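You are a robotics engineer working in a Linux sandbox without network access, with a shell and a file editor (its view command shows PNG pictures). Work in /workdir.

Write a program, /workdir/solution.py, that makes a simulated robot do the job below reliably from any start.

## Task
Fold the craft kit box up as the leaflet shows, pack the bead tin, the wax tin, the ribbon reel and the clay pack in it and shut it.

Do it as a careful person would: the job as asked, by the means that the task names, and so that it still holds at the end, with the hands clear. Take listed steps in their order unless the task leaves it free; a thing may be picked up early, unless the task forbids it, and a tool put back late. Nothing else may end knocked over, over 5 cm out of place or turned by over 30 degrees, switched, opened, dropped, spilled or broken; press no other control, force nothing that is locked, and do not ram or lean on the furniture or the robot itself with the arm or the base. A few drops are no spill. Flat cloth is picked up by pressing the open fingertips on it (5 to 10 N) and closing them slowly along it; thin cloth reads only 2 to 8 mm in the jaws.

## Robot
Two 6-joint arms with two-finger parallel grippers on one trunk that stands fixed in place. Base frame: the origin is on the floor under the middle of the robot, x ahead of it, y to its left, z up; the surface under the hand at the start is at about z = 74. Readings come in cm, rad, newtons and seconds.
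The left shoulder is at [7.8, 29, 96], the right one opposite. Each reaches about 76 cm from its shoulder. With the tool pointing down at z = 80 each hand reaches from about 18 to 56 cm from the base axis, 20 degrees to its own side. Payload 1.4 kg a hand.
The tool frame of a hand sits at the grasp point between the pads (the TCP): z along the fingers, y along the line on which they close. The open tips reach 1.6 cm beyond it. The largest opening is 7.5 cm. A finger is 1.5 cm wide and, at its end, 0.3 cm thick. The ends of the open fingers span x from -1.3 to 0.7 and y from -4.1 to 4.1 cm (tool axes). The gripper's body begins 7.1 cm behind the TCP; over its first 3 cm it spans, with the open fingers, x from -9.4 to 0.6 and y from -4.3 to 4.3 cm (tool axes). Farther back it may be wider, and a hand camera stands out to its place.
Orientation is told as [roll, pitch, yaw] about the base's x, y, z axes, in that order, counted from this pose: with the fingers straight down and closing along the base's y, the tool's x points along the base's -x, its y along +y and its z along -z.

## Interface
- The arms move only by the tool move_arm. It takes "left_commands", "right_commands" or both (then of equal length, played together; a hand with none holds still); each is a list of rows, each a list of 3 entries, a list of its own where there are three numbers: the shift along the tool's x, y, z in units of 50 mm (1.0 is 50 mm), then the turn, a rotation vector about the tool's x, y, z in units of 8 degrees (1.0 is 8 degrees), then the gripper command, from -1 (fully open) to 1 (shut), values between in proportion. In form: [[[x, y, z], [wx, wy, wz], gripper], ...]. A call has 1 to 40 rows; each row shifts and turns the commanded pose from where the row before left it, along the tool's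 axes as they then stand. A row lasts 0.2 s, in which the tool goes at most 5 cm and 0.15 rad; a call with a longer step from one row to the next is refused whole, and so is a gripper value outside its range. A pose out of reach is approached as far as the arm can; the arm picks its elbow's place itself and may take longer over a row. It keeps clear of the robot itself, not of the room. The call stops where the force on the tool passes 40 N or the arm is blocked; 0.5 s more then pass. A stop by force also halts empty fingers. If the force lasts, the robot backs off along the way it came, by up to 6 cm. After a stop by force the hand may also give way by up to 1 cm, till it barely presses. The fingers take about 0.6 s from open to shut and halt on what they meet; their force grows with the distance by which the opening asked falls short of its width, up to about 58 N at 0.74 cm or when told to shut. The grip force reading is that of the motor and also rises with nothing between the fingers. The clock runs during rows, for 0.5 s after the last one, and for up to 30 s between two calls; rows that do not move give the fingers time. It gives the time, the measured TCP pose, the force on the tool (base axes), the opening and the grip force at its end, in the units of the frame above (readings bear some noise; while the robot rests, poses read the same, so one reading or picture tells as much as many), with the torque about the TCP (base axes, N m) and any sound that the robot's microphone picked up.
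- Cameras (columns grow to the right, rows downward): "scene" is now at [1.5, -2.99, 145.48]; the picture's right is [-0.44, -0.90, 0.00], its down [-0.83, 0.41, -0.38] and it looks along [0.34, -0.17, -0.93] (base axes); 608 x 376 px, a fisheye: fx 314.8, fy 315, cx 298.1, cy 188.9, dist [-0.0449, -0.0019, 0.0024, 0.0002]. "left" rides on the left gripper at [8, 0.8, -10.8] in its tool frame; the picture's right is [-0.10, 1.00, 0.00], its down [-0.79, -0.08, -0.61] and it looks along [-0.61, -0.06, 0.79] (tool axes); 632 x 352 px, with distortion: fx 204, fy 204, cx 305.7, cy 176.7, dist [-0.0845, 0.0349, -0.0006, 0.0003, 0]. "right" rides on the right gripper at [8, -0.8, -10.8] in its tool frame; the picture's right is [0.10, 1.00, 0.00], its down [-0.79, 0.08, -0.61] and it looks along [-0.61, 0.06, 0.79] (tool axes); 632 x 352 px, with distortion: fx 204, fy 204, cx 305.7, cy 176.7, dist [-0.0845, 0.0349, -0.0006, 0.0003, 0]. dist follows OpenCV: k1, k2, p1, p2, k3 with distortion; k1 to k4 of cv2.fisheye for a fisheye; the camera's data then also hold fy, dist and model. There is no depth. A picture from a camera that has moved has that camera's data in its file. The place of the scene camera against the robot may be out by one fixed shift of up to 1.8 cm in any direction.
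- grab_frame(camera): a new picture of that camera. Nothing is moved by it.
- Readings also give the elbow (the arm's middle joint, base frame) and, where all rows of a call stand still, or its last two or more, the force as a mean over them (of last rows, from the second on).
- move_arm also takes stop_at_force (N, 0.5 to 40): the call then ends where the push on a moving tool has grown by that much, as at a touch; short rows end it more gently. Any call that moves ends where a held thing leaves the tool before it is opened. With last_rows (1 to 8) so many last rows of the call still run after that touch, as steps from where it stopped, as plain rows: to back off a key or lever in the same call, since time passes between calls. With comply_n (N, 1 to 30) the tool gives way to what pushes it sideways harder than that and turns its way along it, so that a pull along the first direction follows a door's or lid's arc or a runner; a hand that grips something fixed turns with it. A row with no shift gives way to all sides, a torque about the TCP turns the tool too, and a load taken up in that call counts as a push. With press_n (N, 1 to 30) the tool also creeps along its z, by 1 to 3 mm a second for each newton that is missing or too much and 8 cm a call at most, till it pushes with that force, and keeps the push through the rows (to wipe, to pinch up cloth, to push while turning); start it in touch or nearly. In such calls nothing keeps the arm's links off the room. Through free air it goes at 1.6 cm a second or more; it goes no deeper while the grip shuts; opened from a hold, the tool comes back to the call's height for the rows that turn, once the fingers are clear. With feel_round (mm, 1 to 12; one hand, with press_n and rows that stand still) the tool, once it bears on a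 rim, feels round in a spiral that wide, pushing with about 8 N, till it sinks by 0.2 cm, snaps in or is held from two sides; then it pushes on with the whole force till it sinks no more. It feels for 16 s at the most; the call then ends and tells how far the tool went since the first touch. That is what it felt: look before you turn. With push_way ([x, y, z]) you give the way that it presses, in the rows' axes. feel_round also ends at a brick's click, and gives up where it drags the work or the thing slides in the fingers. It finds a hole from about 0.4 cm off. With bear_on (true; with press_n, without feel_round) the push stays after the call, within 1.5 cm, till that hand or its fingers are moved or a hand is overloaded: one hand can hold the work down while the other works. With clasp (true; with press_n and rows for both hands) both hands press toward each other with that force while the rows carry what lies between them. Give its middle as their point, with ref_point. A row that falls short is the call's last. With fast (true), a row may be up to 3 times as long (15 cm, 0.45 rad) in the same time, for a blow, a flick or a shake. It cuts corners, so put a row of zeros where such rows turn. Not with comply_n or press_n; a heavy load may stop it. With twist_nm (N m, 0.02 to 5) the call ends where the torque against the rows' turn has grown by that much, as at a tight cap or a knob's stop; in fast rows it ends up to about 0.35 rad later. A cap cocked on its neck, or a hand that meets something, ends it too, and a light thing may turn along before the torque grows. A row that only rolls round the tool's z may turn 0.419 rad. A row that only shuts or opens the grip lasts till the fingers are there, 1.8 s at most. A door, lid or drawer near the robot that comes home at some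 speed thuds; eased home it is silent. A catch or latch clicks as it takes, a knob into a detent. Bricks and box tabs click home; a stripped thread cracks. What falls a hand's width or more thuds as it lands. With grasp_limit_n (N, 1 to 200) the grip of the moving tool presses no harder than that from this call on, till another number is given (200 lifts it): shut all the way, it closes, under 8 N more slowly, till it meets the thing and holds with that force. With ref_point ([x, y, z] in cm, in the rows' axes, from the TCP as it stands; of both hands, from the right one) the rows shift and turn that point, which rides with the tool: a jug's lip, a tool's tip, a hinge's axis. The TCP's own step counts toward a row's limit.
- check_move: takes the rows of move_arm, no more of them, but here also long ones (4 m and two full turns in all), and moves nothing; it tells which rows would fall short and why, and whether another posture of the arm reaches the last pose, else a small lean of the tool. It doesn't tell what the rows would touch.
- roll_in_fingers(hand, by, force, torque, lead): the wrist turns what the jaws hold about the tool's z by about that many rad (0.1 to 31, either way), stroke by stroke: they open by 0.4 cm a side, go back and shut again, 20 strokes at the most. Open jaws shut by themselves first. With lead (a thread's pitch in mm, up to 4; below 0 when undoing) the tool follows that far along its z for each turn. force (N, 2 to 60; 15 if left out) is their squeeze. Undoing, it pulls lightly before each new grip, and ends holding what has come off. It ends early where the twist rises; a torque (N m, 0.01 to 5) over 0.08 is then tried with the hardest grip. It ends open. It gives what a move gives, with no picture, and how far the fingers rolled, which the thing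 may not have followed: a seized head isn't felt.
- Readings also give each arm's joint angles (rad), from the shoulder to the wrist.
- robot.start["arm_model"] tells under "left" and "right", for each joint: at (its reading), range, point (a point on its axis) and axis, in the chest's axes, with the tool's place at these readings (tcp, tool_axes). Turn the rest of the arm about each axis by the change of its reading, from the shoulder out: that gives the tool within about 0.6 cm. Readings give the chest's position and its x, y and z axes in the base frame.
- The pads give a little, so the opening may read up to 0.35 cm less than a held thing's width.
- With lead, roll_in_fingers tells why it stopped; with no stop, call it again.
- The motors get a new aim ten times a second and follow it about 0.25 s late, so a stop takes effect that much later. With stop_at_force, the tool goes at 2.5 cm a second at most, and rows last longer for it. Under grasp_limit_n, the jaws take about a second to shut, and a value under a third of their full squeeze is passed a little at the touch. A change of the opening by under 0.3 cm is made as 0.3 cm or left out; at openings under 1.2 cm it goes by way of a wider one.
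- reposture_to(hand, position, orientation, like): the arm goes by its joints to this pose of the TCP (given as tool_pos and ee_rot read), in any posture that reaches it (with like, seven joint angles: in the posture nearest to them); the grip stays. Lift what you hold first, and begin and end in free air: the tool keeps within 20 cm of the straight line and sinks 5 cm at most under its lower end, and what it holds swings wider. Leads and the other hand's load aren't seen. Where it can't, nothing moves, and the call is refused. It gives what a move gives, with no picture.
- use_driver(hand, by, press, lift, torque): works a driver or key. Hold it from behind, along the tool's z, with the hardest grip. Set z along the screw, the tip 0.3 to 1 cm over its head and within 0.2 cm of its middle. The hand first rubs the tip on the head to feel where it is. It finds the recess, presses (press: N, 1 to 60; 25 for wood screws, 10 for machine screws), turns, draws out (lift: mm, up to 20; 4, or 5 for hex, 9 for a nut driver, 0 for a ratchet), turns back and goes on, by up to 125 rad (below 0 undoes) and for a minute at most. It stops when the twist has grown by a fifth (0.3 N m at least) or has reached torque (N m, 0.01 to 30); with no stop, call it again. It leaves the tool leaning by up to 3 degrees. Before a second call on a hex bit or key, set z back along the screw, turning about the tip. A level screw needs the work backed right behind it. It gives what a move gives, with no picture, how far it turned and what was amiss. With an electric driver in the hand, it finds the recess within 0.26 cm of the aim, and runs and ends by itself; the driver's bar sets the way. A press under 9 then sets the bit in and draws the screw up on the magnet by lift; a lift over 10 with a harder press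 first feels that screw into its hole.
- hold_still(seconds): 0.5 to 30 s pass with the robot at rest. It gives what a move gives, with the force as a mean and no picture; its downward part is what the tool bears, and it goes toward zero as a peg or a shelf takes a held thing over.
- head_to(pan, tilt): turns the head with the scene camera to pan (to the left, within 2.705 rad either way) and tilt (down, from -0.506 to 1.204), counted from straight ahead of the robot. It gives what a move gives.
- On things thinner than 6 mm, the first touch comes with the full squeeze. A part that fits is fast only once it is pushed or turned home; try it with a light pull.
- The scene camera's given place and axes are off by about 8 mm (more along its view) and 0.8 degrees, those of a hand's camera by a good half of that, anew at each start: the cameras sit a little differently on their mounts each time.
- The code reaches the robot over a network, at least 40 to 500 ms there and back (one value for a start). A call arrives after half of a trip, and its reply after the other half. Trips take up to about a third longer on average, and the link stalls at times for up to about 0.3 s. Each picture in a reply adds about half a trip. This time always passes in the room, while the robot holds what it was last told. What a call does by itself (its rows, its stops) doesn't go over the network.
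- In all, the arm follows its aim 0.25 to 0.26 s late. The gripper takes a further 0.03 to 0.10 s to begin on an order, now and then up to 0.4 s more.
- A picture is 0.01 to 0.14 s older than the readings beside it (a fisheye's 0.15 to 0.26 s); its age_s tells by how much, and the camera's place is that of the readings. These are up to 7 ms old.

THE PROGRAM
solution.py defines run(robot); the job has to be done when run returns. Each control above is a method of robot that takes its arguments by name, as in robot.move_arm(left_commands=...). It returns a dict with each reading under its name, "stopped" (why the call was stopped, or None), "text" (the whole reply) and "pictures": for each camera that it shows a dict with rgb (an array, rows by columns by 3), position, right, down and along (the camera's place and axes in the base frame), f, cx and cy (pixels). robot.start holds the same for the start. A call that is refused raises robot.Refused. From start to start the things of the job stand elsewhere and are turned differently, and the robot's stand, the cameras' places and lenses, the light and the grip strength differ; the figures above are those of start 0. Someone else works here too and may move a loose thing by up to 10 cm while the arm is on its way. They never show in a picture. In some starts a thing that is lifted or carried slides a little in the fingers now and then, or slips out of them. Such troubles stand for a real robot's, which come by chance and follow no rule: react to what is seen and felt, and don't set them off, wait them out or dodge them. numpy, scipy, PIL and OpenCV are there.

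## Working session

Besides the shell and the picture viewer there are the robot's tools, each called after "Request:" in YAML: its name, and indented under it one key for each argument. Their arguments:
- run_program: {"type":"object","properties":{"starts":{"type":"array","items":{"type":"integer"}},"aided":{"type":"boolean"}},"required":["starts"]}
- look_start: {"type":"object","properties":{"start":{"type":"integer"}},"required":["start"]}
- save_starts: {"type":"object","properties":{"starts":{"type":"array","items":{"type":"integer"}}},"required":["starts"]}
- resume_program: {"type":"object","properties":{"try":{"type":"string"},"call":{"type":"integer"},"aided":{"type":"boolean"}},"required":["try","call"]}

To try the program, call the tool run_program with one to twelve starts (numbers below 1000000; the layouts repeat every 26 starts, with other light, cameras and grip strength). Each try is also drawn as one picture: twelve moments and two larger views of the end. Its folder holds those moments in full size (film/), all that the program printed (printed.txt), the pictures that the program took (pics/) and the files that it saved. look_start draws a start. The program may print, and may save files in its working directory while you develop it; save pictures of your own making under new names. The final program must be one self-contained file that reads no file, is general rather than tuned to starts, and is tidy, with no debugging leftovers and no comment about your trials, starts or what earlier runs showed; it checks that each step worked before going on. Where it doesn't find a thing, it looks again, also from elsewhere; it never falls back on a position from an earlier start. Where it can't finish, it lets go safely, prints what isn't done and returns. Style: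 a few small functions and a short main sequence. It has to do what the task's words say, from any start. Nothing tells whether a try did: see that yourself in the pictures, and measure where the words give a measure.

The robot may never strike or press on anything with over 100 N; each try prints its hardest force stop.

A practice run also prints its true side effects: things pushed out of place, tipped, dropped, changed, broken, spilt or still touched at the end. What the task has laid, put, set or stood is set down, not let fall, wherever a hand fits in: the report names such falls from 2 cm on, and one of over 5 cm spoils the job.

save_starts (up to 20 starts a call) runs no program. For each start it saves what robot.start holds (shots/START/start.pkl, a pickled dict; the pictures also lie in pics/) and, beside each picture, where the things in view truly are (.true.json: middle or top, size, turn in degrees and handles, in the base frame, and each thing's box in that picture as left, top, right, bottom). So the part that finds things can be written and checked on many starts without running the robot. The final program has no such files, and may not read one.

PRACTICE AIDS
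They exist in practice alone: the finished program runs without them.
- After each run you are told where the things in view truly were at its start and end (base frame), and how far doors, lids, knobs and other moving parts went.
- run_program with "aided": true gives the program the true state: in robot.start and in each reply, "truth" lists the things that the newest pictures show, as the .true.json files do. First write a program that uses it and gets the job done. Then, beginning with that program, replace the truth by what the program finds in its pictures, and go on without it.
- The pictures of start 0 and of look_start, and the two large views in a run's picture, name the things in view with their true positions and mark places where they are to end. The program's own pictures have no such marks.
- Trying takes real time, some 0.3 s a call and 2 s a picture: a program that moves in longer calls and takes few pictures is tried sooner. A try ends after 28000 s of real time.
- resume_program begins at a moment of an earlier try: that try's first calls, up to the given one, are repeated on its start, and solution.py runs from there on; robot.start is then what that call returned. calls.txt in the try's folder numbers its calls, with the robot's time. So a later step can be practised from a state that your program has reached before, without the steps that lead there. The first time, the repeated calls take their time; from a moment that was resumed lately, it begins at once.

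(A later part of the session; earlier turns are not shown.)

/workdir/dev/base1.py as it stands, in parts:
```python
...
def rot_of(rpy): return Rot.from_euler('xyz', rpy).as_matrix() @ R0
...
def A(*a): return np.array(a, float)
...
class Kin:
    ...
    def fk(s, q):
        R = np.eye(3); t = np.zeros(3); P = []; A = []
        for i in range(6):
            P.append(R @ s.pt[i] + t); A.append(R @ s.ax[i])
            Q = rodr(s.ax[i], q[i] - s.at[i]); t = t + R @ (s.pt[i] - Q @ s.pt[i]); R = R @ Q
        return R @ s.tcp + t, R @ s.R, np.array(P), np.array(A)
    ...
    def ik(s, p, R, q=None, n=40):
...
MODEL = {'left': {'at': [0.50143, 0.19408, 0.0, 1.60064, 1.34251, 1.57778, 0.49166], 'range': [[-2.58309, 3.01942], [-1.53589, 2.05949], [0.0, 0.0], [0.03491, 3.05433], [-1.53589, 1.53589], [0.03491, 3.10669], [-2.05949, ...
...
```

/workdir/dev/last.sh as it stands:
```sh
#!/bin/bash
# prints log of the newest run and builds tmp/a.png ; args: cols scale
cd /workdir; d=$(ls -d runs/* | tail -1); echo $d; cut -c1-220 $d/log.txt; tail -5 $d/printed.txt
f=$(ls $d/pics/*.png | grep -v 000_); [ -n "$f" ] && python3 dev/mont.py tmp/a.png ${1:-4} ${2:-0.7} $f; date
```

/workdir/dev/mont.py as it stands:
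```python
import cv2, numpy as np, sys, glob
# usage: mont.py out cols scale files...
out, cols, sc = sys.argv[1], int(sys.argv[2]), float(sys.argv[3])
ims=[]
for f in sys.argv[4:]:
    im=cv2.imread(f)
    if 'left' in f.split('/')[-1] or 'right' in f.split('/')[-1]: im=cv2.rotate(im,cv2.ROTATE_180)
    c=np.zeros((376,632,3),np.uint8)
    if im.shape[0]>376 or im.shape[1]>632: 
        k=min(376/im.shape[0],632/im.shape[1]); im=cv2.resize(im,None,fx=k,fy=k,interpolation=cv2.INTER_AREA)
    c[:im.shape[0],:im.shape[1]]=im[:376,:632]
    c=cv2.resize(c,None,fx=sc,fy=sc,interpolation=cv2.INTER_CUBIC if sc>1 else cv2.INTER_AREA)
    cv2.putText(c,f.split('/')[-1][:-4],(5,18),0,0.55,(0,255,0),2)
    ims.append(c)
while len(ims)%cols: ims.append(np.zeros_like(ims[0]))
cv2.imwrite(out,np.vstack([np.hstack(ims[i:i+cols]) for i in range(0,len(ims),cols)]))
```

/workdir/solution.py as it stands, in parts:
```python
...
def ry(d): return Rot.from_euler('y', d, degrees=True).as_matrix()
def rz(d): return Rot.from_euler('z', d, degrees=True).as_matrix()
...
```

View /workdir/tmp/a.png

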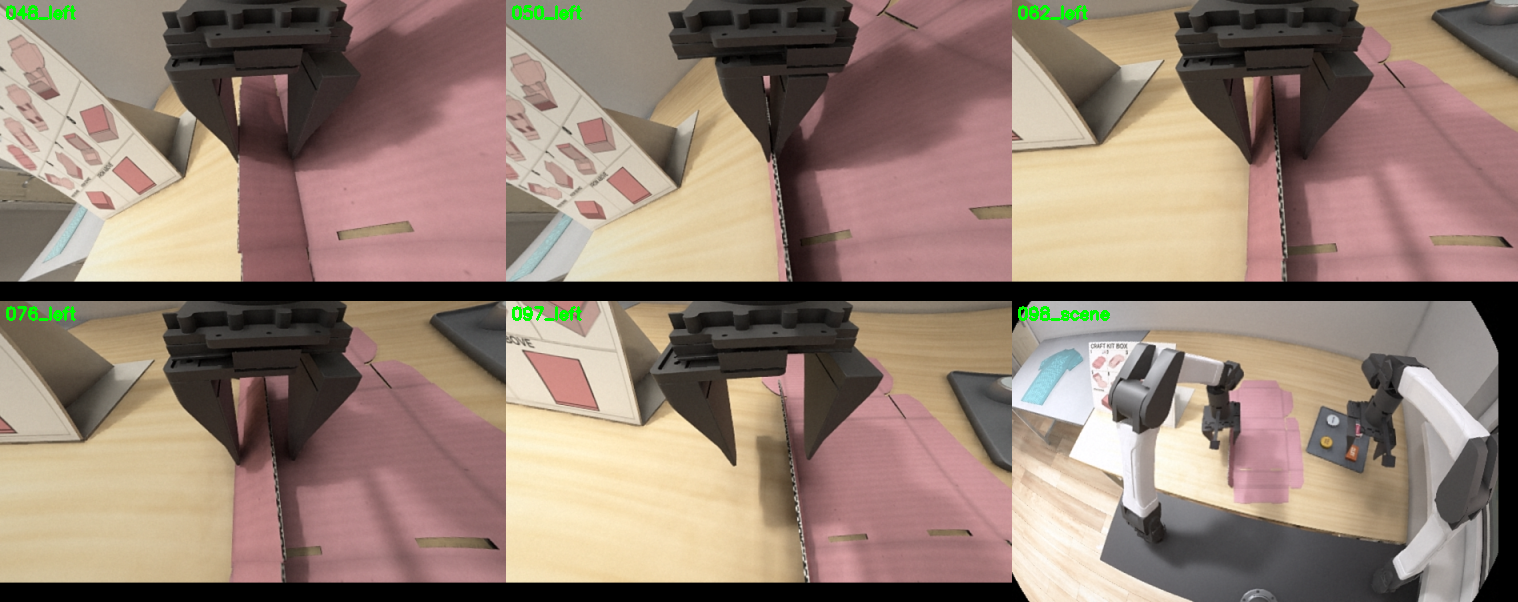

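```bash
cd /workdir; cat dev/fit1.py; cat > dev/fit2.py <<'EOF'
import sys,pickle,os; os.chdir('/workdir/tmp'); exec(open('/workdir/dev/base1.py').read())
K={h:Kin(MODEL[h]) for h in MODEL}
for f in sys.argv[1:]:
  prev={}
  for x in pickle.load(open('/workdir/runs/%s_start0/rec.pkl'%f,'rb')):
    h=x['h']; r=x['r']; q=np.array(r[h+'_joint angles'])[[0,1,3,4,5,6]]
    F=np.array(r[h+'_ft_force'])
    p,R,_,_=K[h].fk(q); qc,e=K[h].ik(*x['cmd'],q); qm,e=K[h].ik(np.array(r[h+'_tool_pos']),rot_of(r[h+'_ee_rot']),q)
    if np.linalg.norm(F)<3.5 and h in prev: print(h[0],x['tag'][:5].ljust(5),'dq',np.round(np.degrees(q-prev[h])).astype(int),'lag',np.round(np.degrees(qc-qm),2),'fk err',np.round(p-r[h+'_tool_pos'],2))
    prev[h]=q
EOF
python3 dev/fit2.py 016 015 013 012 011 | head -40; grep -o '"[a-z_ ]*":' start0/pics/000_left.json | tr '\n' ' '; cat start0/pics/000_left.json | head -c 700
```

```text
from kin import *
import sys
d = pickle.load(open('/workdir/shots/0/start.pkl', 'rb'))
K = {h: Kin(d['arm_model'][h]) for h in ['left', 'right']}
for e in pickle.load(open(sys.argv[1], 'rb')):
    h = e['h']; r = e['r']; q = np.array(r[h + '_joint angles'])[[0, 1, 3, 4, 5, 6]]
    qc, err = K[h].ik(*e['cmd'], q)
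    J = K[h].jac(q); J[:3] /= 100
    W = np.r_[r.get(h + '_mean force') or r[h + '_ft_force'], r[h + '_moment']]
    tau = -J.T @ W
    print('%-6s' % e['tag'], h[0], 'dq', np.round(np.degrees(qc - q), 1), 'tau', tau, 'k', np.round(tau / (qc - q + 1e-9)), 'M', W[3:], round(err, 2), q)
l open  dq [-19 -14  19 -20 -29 -20] lag [-0.09 -1.3   0.38 -0.57 -1.91 -1.21] fk err [-0.04  0.03 -0.01]
l up    dq [ 0 -8 -3  9 -2 -1] lag [ 0.12 -0.37 -1.02  1.95 -0.39 -0.28] fk err [ 0.   -0.05  0.02]
l       dq [ 2  1  0 -2 -2  2] lag [ 0.2   1.41 -0.12 -0.87 -0.66  0.92] fk err [-0.01  0.04  0.01]
l relax dq [ 2  2 -3  3  3  4] lag [ 0.04  1.31 -0.54  0.28  1.07  1.64] fk err [ 0.02 -0.01  0.04]
l open  dq [-11  -5   8  -7 -13  -7] lag [-0.34 -1.05  0.81 -0.54 -0.5  -1.07] fk err [-0.04  0.03  0.01]
l up    dq [ 0 -7 -2  8  0  0] lag [-0.28 -1.3  -0.98  2.42 -0.15 -0.56] fk err [ 0.02 -0.03  0.02]
l       dq [ 5  0 -1  1 -2  4] lag [ 0.03  0.72 -1.67  0.96 -0.24  0.85] fk err [-0.01 -0.01 -0.03]
l relax dq [ 1  2 -3  3  2  3] lag [ 0.25  1.44 -0.78  0.51  1.35  1.24] fk err [ 0.05 -0.07  0.01]
l open  dq [-10  -6  10  -9 -12  -7] lag [-0.19 -1.04  0.91 -1.07 -0.28 -0.58] fk err [-0.04  0.04 -0.03]
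l up    dq [ 0 -7 -2  8 -1 -1] lag [-0.03 -1.41 -0.83  2.26  0.42  0.09] fk err [-0.01 -0.02  0.01]
l       dq [ 5  0 -2  1 -2  5] lag [ 0.13  0.59 -1.2   0.67  0.28  1.24] fk err [-0.01 -0.   -0.01]
l up    dq [ 0 -7 -1  8  0 -1] lag [-0.14 -1.27 -1.01  2.3   0.56  0.17] fk err [-0.04  0.01  0.  ]
l wait  dq [0 0 0 1 0 0] lag [-0.16 -1.17 -1.    1.34  0.53  0.15] fk err [ 0.   -0.03  0.02]
l up    dq [ 0 -3  2 -2 -8  4] lag [0. 0. 0. 0. 0. 0.] fk err [-0.   -0.03 -0.01]
l up    dq [ 0 -8 -3  9 -4  0] lag [ 0.46 -1.1  -0.3   1.83 -1.    0.77] fk err [ 0.01  0.   -0.04]
l wait  dq [0 0 0 1 0 0] lag [ 0.39 -1.04 -0.29  0.81 -0.84  0.71] fk err [-0.02 -0.03  0.  ]
r a-10  dq [  1  11 -24  13   2   0] lag [0. 0. 0. 0. 0. 0.] fk err [0.04 0.01 0.05]
r up    dq [ 1 -3  3  3  0  1] lag [ 0.18 -1.01 -1.18  0.78 -0.17 -0.17] fk err [ 0.03 -0.01  0.05]
r wait  dq [ 0  0 -1  1  0  0] lag [ 0.16 -0.94 -0.19 -0.27 -0.17 -0.19] fk err [ 0.03 -0.04 -0.04]
r table dq [  0   9   2 -10   0   1] lag [ 0.03  3.38  1.6  -2.01  1.35  0.29] fk err [-0.   -0.04 -0.05]
r push  dq [ 2  2 -7 -5 -2  3] lag [ 0.39  2.74  0.19 -1.93  0.32  0.5 ] fk err [-0.01 -0.03 -0.02]
r back  dq [-10 -15  50 -48 -14  -4] lag [-0.52  1.09  1.27 -1.76  0.3  -1.46] fk err [-0.03 -0.08 -0.06]
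r wait  dq [0 0 0 0 0 0] lag [-0.48  1.14  1.2  -1.7   0.35 -1.45] fk err [ 0.   -0.02 -0.  ]
r arc15 dq [ 1  0 -3 -5 -4  1] lag [ 0.16 -1.46 -0.55 -0.76 -0.96  1.04] fk err [0.06 0.02 0.05]
r back  dq [-5 -5 12  2  2 -4] lag [-0.06 -1.3   0.15  0.53  0.65 -0.35] fk err [-0.01 -0.01 -0.02]
r       dq [ 2 -2 -8  9  1  1] lag [ 0.24 -0.8  -0.86  1.92  0.44  0.68] fk err [-0.01 -0.03  0.02]
r arc30 dq [ 1  0 -3 -3 -3  2] lag [ 0.14 -0.95 -1.26  0.02 -0.67  0.65] fk err [-0.04  0.02 -0.04]
r back  dq [-5 -6 15  0  2 -4] lag [-0.26 -1.5   0.27 -0.36  0.6  -0.53] fk err [-0.05 -0.03 -0.01]
r back  dq [ -4  -6  14 -18  -8  -2] lag [-0.1  -1.18  0.22 -0.47 -0.8  -0.5 ] fk err [ 0.02  0.01 -0.  ]
r wait  dq [0 0 0 0 0 0] lag [-0.1  -1.15  0.18 -0.44 -0.76 -0.51] fk err [-0.02  0.01  0.03]
"position": "right": "down": "along": "f": "cx": "cy": "fy": "dist": "model": "age_s": {"position": [22.02, 15.46, 108.94], "right": [0.1065, 0.9943, 0.0046], "down": [0.7826, -0.0867, 0.6164], "along": [0.6132, -0.062, -0.7874], "f": 204.0, "cx": 305.7, "cy": 176.7, "fy": 204.0, "dist": [-0.0845, 0.0349, -0.0006, 0.0003, 0], "model": "radial", "age_s": 0.039}
```

```bash
cd /workdir/dev; python3 - <<'EOF'
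import pickle,numpy as np
np.set_printoptions(precision=3,suppress=True,linewidth=200)
for s in (0,1,8,14):
    d=pickle.load(open(f'../shots/{s}/start.pkl','rb'))
    print(s,d['chest position'],d['chest axes'])
    for h in ('left','right'):
        m=d['arm_model'][h]; k=[0,1,3,4,5,6]; P=np.array(m['point'])[k]; A=np.array(m['axis'])[k]; at=np.array(m['at'])[k]
        W=P[5]+A[5]*((P[4]-P[5])@A[5]); R=np.array(m['tool_axes'])
        rad=np.cross(A[1],[0,0,1]); pl=lambda p:np.array([(p-P[0])@rad,p[2]])
        a=pl(P[2])-pl(P[1]); b=pl(P[3])-pl(P[2]); c=pl(W)-pl(P[3])
        ang=lambda v:np.arctan2(v[1],v[0])
        print(h,P[0],pl(P[1]),np.linalg.norm(a).round(3),np.linalg.norm(b).round(3),np.linalg.norm(c).round(3),'W in tool',R@(W-m['tcp']),'ang',np.array([ang(a)+at[1],ang(b)+at[1]+at[2],ang(c)+at[1:4].sum(),np.arctan2(A[4][2],A[4]@rad)+at[1:4].sum(),np.arctan2(rad[1],rad[0])-at[0]*A[0][2]]), A[4]@rad, A[5]@R[2])
print([k for k in d])
EOF
```

```text
0 [0.01, -0.0, 96.0] [[1.0, 0.0, 0.0], [0.0, 1.0, 0.0], [0.0, 0.0, 1.0]]
left [ 6.   30.   -4.09] [1.996 0.   ] 26.397 25.224 7.398 W in tool [ -4.407  -0.006 -16.632] ang [ 1.571  1.811  1.571  3.142 -0.   ] 1.00007417 -1.0000685
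right [  6.   -30.    -4.09] [2.005 0.   ] 26.393 25.22 7.407 W in tool [ -4.403   0.008 -16.626] ang [ 1.571  1.811  1.572  6.283 -0.   ] -0.99993881 0.99993418
1 [0.01, -0.01, 96.0] [[1.0, 0.0, 0.0], [0.0, 1.0, 0.0], [0.0, 0.0, 1.0]]
left [ 6.   30.   -4.09] [2. 0.] 26.402 25.225 7.399 W in tool [ -4.405   0.002 -16.636] ang [ 1.571  1.811  1.57   3.142 -0.   ] 1.0001029000000001 -1.0000072
right [  6.   -30.    -4.09] [2.004 0.   ] 26.404 25.227 7.397 W in tool [ -4.398  -0.005 -16.627] ang [1.571 1.811 1.571 0.    0.   ] -1.00007464 0.99992051
8 [-0.01, 0.01, 95.99] [[1.0, 0.0, 0.0], [0.0, 1.0, 0.0], [0.0, 0.0, 1.0]]
left [ 6.   30.   -4.09] [2.001 0.   ] 26.403 25.222 7.399 W in tool [ -4.396  -0.006 -16.63 ] ang [1.571 1.811 1.571 3.142 0.   ] 0.9999837 -1.0000724
right [  6.   -30.    -4.09] [1.996 0.   ] 26.398 25.225 7.398 W in tool [ -4.4     0.004 -16.63 ] ang [1.571 1.811 1.571 6.283 0.   ] -0.9999822500000001 0.99997147
14 [0.0, 0.0, 96.0] [[1.0, 0.0, 0.0], [0.0, 1.0, 0.0], [0.0, 0.0, 1.0]]
left [ 6.   30.   -4.09] [1.998 0.   ] 26.396 25.23 7.401 W in tool [ -4.397  -0.003 -16.634] ang [ 1.571  1.811  1.57   3.142 -0.   ] 1.00000253 -1.00005506
right [  6.   -30.    -4.09] [1.994 0.   ] 26.402 25.217 7.405 W in tool [ -4.395  -0.006 -16.631] ang [1.57  1.811 1.571 6.283 0.   ] -0.9999665 1.00001802
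['stopped', 'text', 'time_s', 'left_tool_pos', 'left_ee_rot', 'left_ft_force', 'left_moment', 'left_gripper_width', 'left_grip_force', 'left_joint angles', 'left_elbow', 'right_tool_pos', 'right_ee_rot', 'right_ft_force', 'right_moment', 'right_gripper_width', 'right_grip_force', 'right_joint angles', 'right_elbow', 'chest position', 'chest axes', 'head pan, tilt', 'pictures', 'arm_model']
```

```bash
cd /workdir/dev; cat > p1_motion.py <<'EOF'
from collections import namedtuple

import cv2
import numpy as np
from scipy.spatial.transform import Rotation

TABLE = 74.0
DOWN = np.diag([-1.0, 1.0, -1.0])
TIP = np.array([-0.3, 0.0, 1.6])
WRIST = np.array([-4.4, 0.0, -16.63])
UPPER, FORE, LINK, BEND = 26.4, 25.225, 7.4, 0.2402
LOW = np.array([-2.5, -1.5, 0.34, -1.53, 0.05, -2.05])
HIGH = np.array([2.5, 2.03, 3.0, 1.53, 3.09, 2.05])
STIFFNESS = np.array([80.0, 80, 80, 10, 10, 10])
PLAY = np.radians([0.25, 1.15, 0.95, 0.9, 0.6, 0.9])
OPEN = 7.5

# A point of the tool (off) is to be at a place (at), turned as R, with this opening, pushing with this force.
Way = namedtuple('Way', 'at R off width force')


def vec(*a):
    return np.array(a, float)


def turn(axis, degrees):
    """Rotation matrices about x (0), y (1) or z (2)."""
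    a = np.radians(degrees)
    i, j = (axis + 1) % 3, (axis + 2) % 3
    R = np.zeros(np.shape(a) + (3, 3))
    R[..., axis, axis] = 1
    R[..., i, i] = R[..., j, j] = np.cos(a)
    R[..., j, i], R[..., i, j] = np.sin(a), -np.sin(a)
    return R


def apply(R, v):
    return np.einsum('...ij,...j->...i', R, v)


def inverse(side, p, R):
    """Joint angles for TCP poses; side is 1 for the left arm and -1 for the right one."""
    w = p + apply(R, WRIST) - vec(6, 30 * side, 96)
    heading = np.arctan2(w[..., 1], w[..., 0])
    M = turn(2, -np.degrees(heading)) @ R @ DOWN
    pitch = np.arctan2(M[..., 0, 2], M[..., 2, 2])
    r = np.hypot(w[..., 0], w[..., 1]) - 2 + LINK * np.sin(pitch)
    z = w[..., 2] + LINK * np.cos(pitch)
    c = (r * r + z * z - UPPER ** 2 - FORE ** 2) / (2 * UPPER * FORE)
    elbow = np.arccos(np.clip(c, -1, 1))
    q2 = np.arctan2(r, z) - np.arctan2(FORE * np.sin(elbow), UPPER + FORE * np.cos(elbow))
    q3 = elbow + BEND - np.maximum(c - 1, 0)
    return np.stack([-side * heading, q2, q3, np.pi + pitch - q2 - q3,
                     np.pi / 2 - side * np.arcsin(np.clip(M[..., 1, 2], -1, 1)),
                     side * np.arctan2(M[..., 1, 0], M[..., 1, 1])], -1)


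def forward(side, q):
    """TCP place and axes, and a point and the axis of each joint."""
    d = np.degrees(q)
    H = turn(2, -side * d[..., 0])
    A = H @ turn(1, d[..., 1])
    B = A @ turn(1, d[..., 2] - np.degrees(BEND))
    C = H @ turn(1, d[..., 1:4].sum(-1) - 180)
    R = C @ turn(0, side * (d[..., 4] - 90)) @ turn(2, side * d[..., 5]) @ DOWN
    shoulder = vec(6, 30 * side, 96) + 2 * H[..., 0]
    elbow = shoulder + UPPER * A[..., 2]
    knuckle = elbow + FORE * B[..., 2]
    wrist = knuckle - LINK * C[..., 2]
    points = np.stack([shoulder - 2 * H[..., 0], shoulder, elbow, knuckle, wrist, wrist], -2)
    axes = np.stack([-side * H[..., 2], H[..., 1], H[..., 1], H[..., 1], side * C[..., 0], -side * R[..., 2]], -2)
    return wrist - apply(R, WRIST), R, points, axes


def loaded(side, at, R, off, force):
    """Joint angles of a pose, and the angles to aim at so that the soft arm pushes with a force there."""
    q = inverse(side, at - apply(R, off), R)
    _, _, points, axes = forward(side, q)
    torque = np.einsum('...ij,...j->...i', np.cross(axes, (at[..., None, :] - points) / 100), force)
    return q, q + torque / STIFFNESS


def slack(q):
    """How far the joints are from their ends, in rad."""
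    return np.minimum(q - LOW, HIGH - q).min(-1)


def between(a, b, step):
    """Ways from a to b, a row apart."""
    spin = Rotation.from_matrix(a.R.T @ b.R).as_rotvec()
    span = max(np.linalg.norm(b.at - a.at), np.linalg.norm(spin) * 14, np.linalg.norm(b.force - a.force) / 4)
    n = max(1, int(np.ceil(span / step)))
    mix = lambda x, y, t: x + (y - x) * t
    return [Way(mix(a.at, b.at, t), a.R @ Rotation.from_rotvec(spin * t).as_matrix(), mix(a.off, b.off, t),
                mix(a.width, b.width, t), mix(a.force, b.force, t)) for t in np.arange(1, n + 1) / n]


class Arm:
    """Turns wanted poses into rows, making up for the softness and the friction of the joints."""

    def __init__(self, rig, name):
        self.rig, self.name, self.side = rig, name, 1 if name == 'left' else -1
        self.adopt()

    def read(self, what):
        return np.array(self.rig.reply[f'{self.name}_{what}'], float)

    def pose(self):
        return self.read('tool_pos'), Rotation.from_euler('xyz', self.read('ee_rot')).as_matrix() @ DOWN

    def point(self, off=TIP):
        p, R = self.pose()
        return p + R @ off

    def adopt(self, width=None):
        p, R = self.aim = self.pose()
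        self.way = Way(p + R @ TIP, R, TIP, float(self.read('gripper_width')) if width is None else width, np.zeros(3))
        self.q, self.play = inverse(self.side, p, R), np.zeros(6)

    def anchor(self):
        """Makes the commanded pose a known one again."""
        self.adopt(self.way.width)
        p, R = self.aim
        self.rig.call('reposture_to', hand=self.name, position=p.tolist(),
                      orientation=Rotation.from_matrix(R @ DOWN).as_euler('xyz').tolist())

    def rows(self, ways, step):
        rows = []
        for goal in ways:
            if goal.width is None:
                goal = goal._replace(width=self.way.width)
            here = self.way
            for way in between(here._replace(at=here.at + here.R @ (goal.off - here.off), off=goal.off), goal, step):
                q, aim = loaded(self.side, way.at, way.R, way.off, way.force)
                self.play = np.clip(self.play + (q - self.q) / 0.008, -1, 1)
                self.q = q
                rows += self.reach(*forward(self.side, np.clip(aim + PLAY * self.play, LOW, HIGH))[:2], way.width)
            self.way = goal
        return rows

    def reach(self, p, R, width):
        p0, R0 = self.aim
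        spin = Rotation.from_matrix(R0.T @ R).as_rotvec()
        n = int(max(np.linalg.norm(p - p0) / 4.9, np.linalg.norm(spin) / 0.147)) + 1
        self.aim = p, R
        return [[((R0 @ Rotation.from_rotvec(spin * i / n).as_matrix()).T @ (p - p0) / n / 5).tolist(),
                 (spin / n / np.radians(8)).tolist(), float(np.clip(1 - 2 * width / OPEN, -1, 1))] for i in range(n)]

    def go(self, ways, step=1.0, still=0, **options):
        """Plays the ways; tells whether they ran to their end."""
        rows = self.rows(ways, step)
        rows += [[[0, 0, 0], [0, 0, 0], rows[-1][2]]] * still
        for i in range(0, len(rows), 40):
            if self.rig.call('move_arm', **{self.name + '_commands': rows[i:i + 40]}, **options)['stopped']:
                self.anchor()
                return False
        return True

    def grip(self, width, limit=200, still=0):
        return self.go([self.way._replace(width=width)], still=still, grasp_limit_n=limit)

    def swing(self, way):
        """Goes to a way by the joints."""
        q0, q1 = self.q, inverse(self.side, way.at - way.R @ way.off, way.R)
        n = int(np.abs(q1 - q0).max() / 0.1) + 1
        p, R = forward(self.side, q0 + (q1 - q0) * np.arange(1, n + 1)[:, None] / n)[:2]
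        return self.go([way._replace(at=p[i] + R[i] @ way.off, R=R[i]) for i in range(n)], step=4.5)


class Rig:
    def __init__(self, robot):
        self.robot, self.reply = robot, robot.start
        self.left, self.right = Arm(self, 'left'), Arm(self, 'right')

    def call(self, control, **arguments):
        self.reply = getattr(self.robot, control)(**arguments)
        return self.reply

    def picture(self, camera):
        return self.robot.grab_frame(camera=camera)['pictures'][camera]
EOF
cat > devlib.py <<'EOF'


import pickle, time
np.set_printoptions(precision=1, suppress=True, linewidth=200)
LOG = open('log.txt', 'w')
def say(*a): print(*a, file=LOG, flush=True)
SHORT = {'front wall': 'F', 'wall top': 'T', 'inner wall': 'I', 'right side': 'RS', 'left side': 'LS', 'right front ear': 'rfe', 'left front ear': 'lfe',
         'right back ear': 'rbe', 'left back ear': 'lbe', 'back wall': 'B', 'lid': 'L', 'left lid wing': 'lw', 'right lid wing': 'rw'}
rx = lambda d: turn(0, d); ry = lambda d: turn(1, d); rz = lambda d: turn(2, d)
class Dev(Rig):
    def __init__(s, robot):
        s.T = {}; s.shots = []; super().__init__(robot); s.note(s.reply)
    def note(s, r):
        for t in r.get('truth', []): s.T[t['name']] = t
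        b = s.T.get('craft kit box')
        if b: s.c = vec(b['centre'][0], b['centre'][1], TABLE); s.B = rz(b['yaw'] + 90)
    def call(s, control, **a):
        r = super().call(control, **a); s.note(r)
        if r['stopped']: say('   STOP', r['stopped'][:110])
        for l in r['text'].split('\n'):
            if 'sound' in l or 'heard' in l or 'click' in l: say('   SOUND', l[:150])
        return r
    def picture(s, camera):
        x = s.robot.grab_frame(camera=camera); s.note(x); P = x['pictures'][camera]
        s.shots.append(dict(camera=camera, P=P, T=dict(s.T), r={k: v for k, v in s.reply.items() if k not in ('pictures', 'text', 'arm_model', 'truth')}))
        pickle.dump(s.shots, open('shots.pkl', 'wb'))
        return P
    def pic(s, *cams):
        for c in cams: s.picture(c)
    def ang(s, short):
        return next(t['now'] for n, t in s.T.items() if SHORT.get(n[14:], n[14:]) == short)
    def W(s, at, Rb, width=None, F=(0, 0, 0), off=TIP):
        return Way(s.c + s.B @ vec(*at), s.B @ Rb @ DOWN, off, width, s.B @ vec(*F))
    def tip(s, arm, off=TIP): return s.B.T @ (arm.point(off) - s.c)
    def log(s, arm, tag=''):
        w = arm.way
        say('%-7s t%.0f %s at %s err %s F %s w%.1f sl%.2f |' % (tag, s.reply['time_s'], arm.name[0], s.tip(arm, w.off), s.B.T @ (arm.point(w.off) - w.at), s.B.T @ arm.read('ft_force'), arm.read('gripper_width'), slack(arm.q)), s.state())
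    def state(s):
        b = s.T.get('craft kit box')
        if not b: return ''
        return 'box %.1f %.1f %.1f y%d t%d ' % (*b['centre'], b['yaw'] + 90, b['tilt']) + ' '.join('%s%d' % (SHORT.get(n[14:], n[14:]), round(t['now'])) for n, t in s.T.items() if 'now' in t and abs(t['now']) >= 1.5)
    def go(s, arm, ways, tag='', **kw):
        ok = arm.go(ways, **kw)
        if tag: s.log(arm, tag)
        return ok
def finger(w, s): return vec(-.3, s * w / 2, 1.6)
EOF
cat > e15.py <<'EOF'
def run(robot):
    D = Dev(robot); L, R = D.left, D.right
    D.call('head_to', pan=0.25, tilt=1.1); P = D.picture('scene')
    for at, Rb in [((4, 0, 16), rz(0)), ((20, 0, 12), ry(-22)), ((-4, 8, 9), rz(0)), ((26, 8, 7), ry(-30)), ((8, 10, 8), rz(-20)), ((-8, 0, 10), rz(0)), ((14, 3, 10), rz(-90) @ rx(20))]:
        L.swing(D.W(at, Rb, 7.5)); D.log(L, 'view'); D.pic('left')
    L.go([L.way._replace(at=L.way.at + vec(-8, 0, 8))], step=3)
    cam = np.array(P['position']); at = vec(36, 2, 104); los = (at - cam) / np.linalg.norm(at - cam)
    for ax in (1, 0):
        best = []
        for sg in (1, -1):
            for a in range(0, 360, 10):
                z = np.cross(los, vec(0, 0, 1)); z /= np.linalg.norm(z); z = Rotation.from_rotvec(los * np.radians(a)).apply(z)
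                Rm = np.stack([np.cross(sg * los, z), sg * los, z], 1) if ax == 1 else np.stack([sg * los, np.cross(z, sg * los), z], 1)
                best.append((slack(inverse(1, at - Rm @ vec(-2, 0, -5), Rm)), a, Rm))
        sl, a, Rm = max(best, key=lambda x: x[0]); say(ax, sl, a)
        if ax == 1: R.swing(R.way._replace(at=vec(25, -40, 95)))
        L.swing(Way(at, Rm, vec(-2, 0, -5), 7.5, np.zeros(3))); D.log(L, 'show'); D.pic('scene')
    L.grip(0, still=2); D.pic('scene', 'left')
EOF
cat > mk.sh <<'EOF'
#!/bin/bash
cd /workdir/dev; cat p[0-9]_*.py devlib.py "$@" > ../solution.py; python3 -m py_compile ../solution.py
EOF
chmod +x mk.sh; ./mk.sh e15.py; python3 - <<'EOF'
exec(open('/workdir/dev/p1_motion.py').read())
import pickle
for s in (0,5):
  d=pickle.load(open(f'/workdir/shots/{s}/start.pkl','rb'))
  for h,sd in (('left',1),('right',-1)):
    q=np.array(d[h+'_joint angles'])[[0,1,3,4,5,6]]; p,R,P,A=forward(sd,q)
    m=d['arm_model'][h]
    print(np.round(p-d[h+'_tool_pos'],2),np.round(inverse(sd,p,R)-q,4),np.abs(A-np.array(m['axis'])[[0,1,3,4,5,6]]).max().round(3),np.abs(R.T-np.array(m['tool_axes'])).max().round(3))
EOF
```

```text
[0.04 0.02 0.01] [0. 0. 0. 0. 0. 0.] 0.001 0.001
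[ 0.02 -0.01 -0.02] [ 0.  0. -0. -0.  0.  0.] 0.001 0.001
[-0.01 -0.02 -0.03] [ 0. -0.  0. -0.  0.  0.] 0.001 0.0
[ 0.   -0.02  0.01] [-0.  0. -0.  0.  0.  0.] 0.001 0.002
```

Request:
run_program:
  starts: [0]
  aided: true

```text
start 0: the program ran to its end; ended at 40 s after 25 calls; force stops 0; side effects: none; picture: runs/017_start0/film.png
truly, at the start (base frame, cm): craft kit box middle [37.7, 16.8, 74.1], turned -98.0 degrees; bead tin middle [58.1, -12.1, 75.3], turned 171.0 degrees; craft kit box inside top [37.9, 16.8, 74.3], turned -98.0 degrees; wax tin middle [48.6, -10.6, 75.3], turned 171.0 degrees; ribbon reel middle [56.5, -21.6, 75.3], turned 171.0 degrees; clay pack middle [47.0, -20.1, 75.3], turned 171.0 degrees; craft kit box front wall middle [27.7, 18.3, 74.1], turned to -0.0 degrees (shut 90.0, open 0.0); craft kit box wall top middle [25.0, 18.6, 74.1], turned to -0.0 degrees (shut 90.0, open 0.0); craft kit box right front ear middle [26.0, 7.3, 74.1], turned to -0.0 degrees (shut 90.0, open 0.0); craft kit box inner wall middle [22.3, 19.0, 74.1], turned to -0.0 degrees (shut 90.0, open 0.0); craft kit box right side middle [36.2, 5.9, 74.1], turned to 0.0 degrees (shut 90.0, open 0.0); supplies tray middle [52.6, -16.1, 74.5], turned 171.0 degrees; craft kit box left front ear middle [29.1, 29.2, 74.1], turned to -0.0 degrees (shut 90.0, open 0.0); craft kit box left side middle [39.3, 27.8, 74.1], turned to 0.0 degrees (shut 90.0, open 0.0); craft kit box back wall middle [47.7, 15.4, 74.1], turned to -0.0 degrees (shut 90.0, open 0.0); craft kit box right back ear middle [46.1, 4.5, 74.1], turned to 0.0 degrees (shut 90.0, open 0.0)
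truly, at the end (base frame, cm): craft kit box middle [37.7, 16.8, 74.1], turned -98.0 degrees; bead tin middle [58.1, -12.1, 75.3], turned 171.0 degrees; craft kit box inside top [37.9, 16.8, 74.3], turned -98.0 degrees; wax tin middle [48.6, -10.6, 75.3], turned 171.0 degrees; ribbon reel middle [56.5, -21.6, 75.3], turned 171.0 degrees; clay pack middle [47.0, -20.1, 75.3], turned 171.0 degrees; craft kit box right side middle [36.2, 5.9, 74.1], turned to 0.0 degrees (shut 90.0, open 0.0); craft kit box right back ear middle [46.1, 4.5, 74.1], turned to 0.0 degrees (shut 90.0, open 0.0); craft kit box right front ear middle [26.0, 7.3, 74.1], turned to -0.0 degrees (shut 90.0, open 0.0); craft kit box right lid wing middle [56.0, 4.1, 74.1], turned to 0.0 degrees (shut 90.0, open 0.0); supplies tray middle [52.6, -16.1, 74.5], turned 171.0 degrees; craft kit box back wall middle [47.7, 15.4, 74.1], turned to -0.0 degrees (shut 90.0, open 0.0); craft kit box front wall middle [27.7, 18.3, 74.1], turned to -0.0 degrees (shut 90.0, open 0.0); craft kit box wall top middle [25.0, 18.6, 74.1], turned to -0.0 degrees (shut 90.0, open 0.0); craft kit box lid middle [57.1, 14.1, 74.1], turned to 0.0 degrees (shut 90.0, open 0.0); craft kit box inner wall middle [22.3, 19.0, 74.1], turned to -0.0 degrees (shut 90.0, open 0.0)
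truly, parts that move: craft kit box front wall turns from 90 (shut) to 0 (open) degrees: -0 at the start, -0 to -0 on the way, -0 at the end; craft kit box wall top turns from 90 (shut) to 0 (open) degrees: -0 at the start, -0 to -0 on the way, -0 at the end; craft kit box right front ear turns from 90 (shut) to 0 (open) degrees: -0 at the start, -0 to -0 on the way, -0 at the end; craft kit box inner wall turns from 90 (shut) to 0 (open) degrees: -0 at the start, -0 to -0 on the way, -0 at the end; craft kit box right side turns from 90 (shut) to 0 (open) degrees: 0 at the start, 0 to 0 on the way, 0 at the end; craft kit box left front ear turns from 90 (shut) to 0 (open) degrees: -0 at the start, -0 to -0 on the way, -0 at the end; craft kit box left side turns from 90 (shut) to 0 (open) degrees: 0 at the start, 0 to 0 on the way, 0 at the end; craft kit box back wall turns from 90 (shut) to 0 (open) degrees: -0 at the start, -0 to -0 on the way, -0 at the end
```

```bash
cd /workdir; dev/last.sh 3 0.8
```

```text
runs/017_start0
view    t4 l at [ 4.2  0.  15.9] err [ 0.2  0.  -0.1] F [-2.3 -0.4 -0.9] w7.5 sl0.28 | box 37.7 16.8 74.1 y-8 t0 
view    t6 l at [19.6  0.  11.9] err [-0.4  0.  -0.1] F [-2.6  0.3 -0.3] w7.5 sl0.58 | box 37.7 16.8 74.1 y-8 t0 
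view    t9 l at [-4.3  8.   8.9] err [-0.3  0.  -0.1] F [ 2.3 -1.5  0.1] w7.5 sl0.70 | box 37.7 16.8 74.1 y-8 t0 
view    t13 l at [26.2  8.   7.4] err [ 0.2 -0.   0.4] F [-4.  -0.7  0.4] w7.5 sl0.56 | box 37.7 16.8 74.1 y-8 t0 
view    t16 l at [7.5 9.9 7.6] err [-0.5 -0.1 -0.4] F [ 1.3 -0.3 -0.6] w7.5 sl0.48 | box 37.7 16.8 74.1 y-8 t0 
view    t18 l at [-8.3  0.   9.8] err [-0.3  0.  -0.2] F [ 2.1 -0.3  0.6] w7.5 sl0.69 | box 37.7 16.8 74.1 y-8 t0 
view    t23 l at [14.  3. 10.] err [-0. -0. -0.] F [-0.6  0.8  1.1] w7.5 sl0.70 | box 37.7 16.8 74.1 y-8 t0 
1 0.42864161457137123 0
show    t32 l at [  0.6 -14.8  29.4] err [ 0.2  0.1 -0.6] F [-0.1  0.8  0.5] w7.5 sl0.43 | box 37.7 16.8 74.1 y-8 t0 
0 0.4759306542839948 0
show    t37 l at [  0.4 -14.8  29.8] err [ 0.   0.1 -0.2] F [ 2.5  0.3 -1. ] w7.5 sl0.48 | box 37.7 16.8 74.1 y-8 t0 
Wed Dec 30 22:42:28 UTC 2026
```

View /workdir/tmp/a.png

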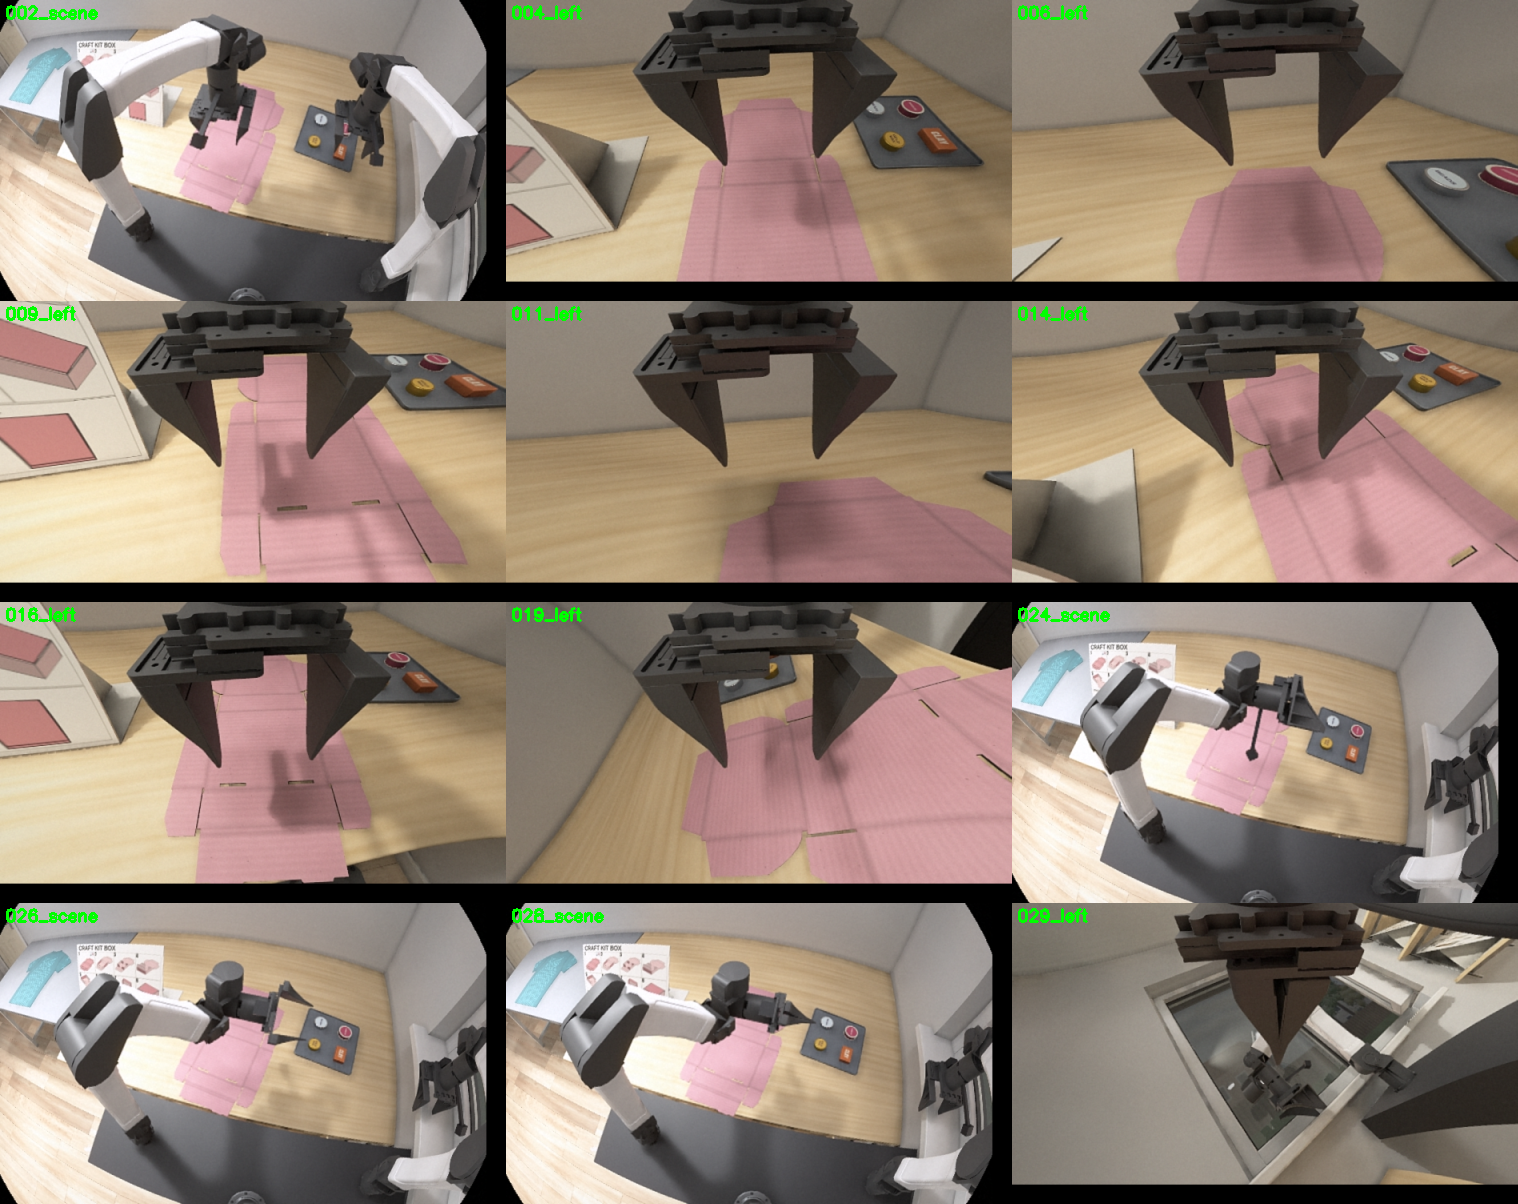

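```bash
cd /workdir/dev; cat > vz.py <<'EOF'
exec(open('/workdir/dev/p1_motion.py').read())
import pickle,sys
np.set_printoptions(precision=2, suppress=True, linewidth=200)
def proj(P,X):
    Q=(X-np.array(P['position']))@np.array([P['right'],P['down'],P['along']]).T; k=P['dist']
    if P['model']=='radial':
        x,y=Q[...,0]/np.maximum(Q[...,2],1e-3),Q[...,1]/np.maximum(Q[...,2],1e-3); r2=x*x+y*y; g=1+k[0]*r2+k[1]*r2*r2
        x,y=x*g+2*k[2]*x*y+k[3]*(r2+2*x*x),y*g+k[2]*(r2+2*y*y)+2*k[3]*x*y
    else:
        r=np.hypot(Q[...,0],Q[...,1])+1e-9; th=np.arctan2(r,Q[...,2]); td=th*(1+k[0]*th**2+k[1]*th**4+k[2]*th**6+k[3]*th**8); x,y=td*Q[...,0]/r,td*Q[...,1]/r
    return np.stack([P['f']*x+P['cx'],P['fy']*y+P['cy']],-1)
def rect(P,o,a,b,ra,rb,sc,grid=2):
    A,B=np.meshgrid(np.arange(ra[0],ra[1],1/sc),np.arange(rb[1],rb[0],-1/sc))
    m=proj(P,o+A[...,None]*a+B[...,None]*b).astype('f')
    im=cv2.remap(P['rgb'][...,::-1].copy(),m[...,0],m[...,1],cv2.INTER_CUBIC)
    if grid:
      for x in range(int(ra[0]),int(ra[1])+1):
        for y in range(int(rb[0]),int(rb[1])+1):
            if x%grid==0 and y%grid==0: cv2.circle(im,(int((x-ra[0])*sc),int((rb[1]-y)*sc)),2 if x%10==0 and y%10==0 else 1,(255,0,0) if x and y else (0,0,255),-1)
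    return im
EOF
python3 - <<'EOF'
exec(open('/workdir/dev/vz.py').read())
S=pickle.load(open('/workdir/runs/017_start0/shots.pkl','rb'))
B=turn(2,-8.2); c=vec(37.7,16.8,74.3)
a=[rect(S[i]['P'],c,B[:,0],B[:,1],(-20,34),(-15,15),14) for i in (1,2,6,7)]
h=[]
for i,ax in ((8,0),(9,1),(10,1)):
    r=S[i]['r']; p=np.array(r['left_tool_pos']); R=Rotation.from_euler('xyz',r['left_ee_rot']).as_matrix()@DOWN
    h.append(rect(S[i]['P'],p+(R[:,0]*-2 if ax else 0),R[:,2],R[:,ax],(-28,8),(-14,14),14))
cv2.imwrite('/workdir/tmp/a.png',np.vstack([np.hstack(a[:2]),np.hstack(a[2:]),np.hstack(h)]))
EOF
```

```text
(no output)
```

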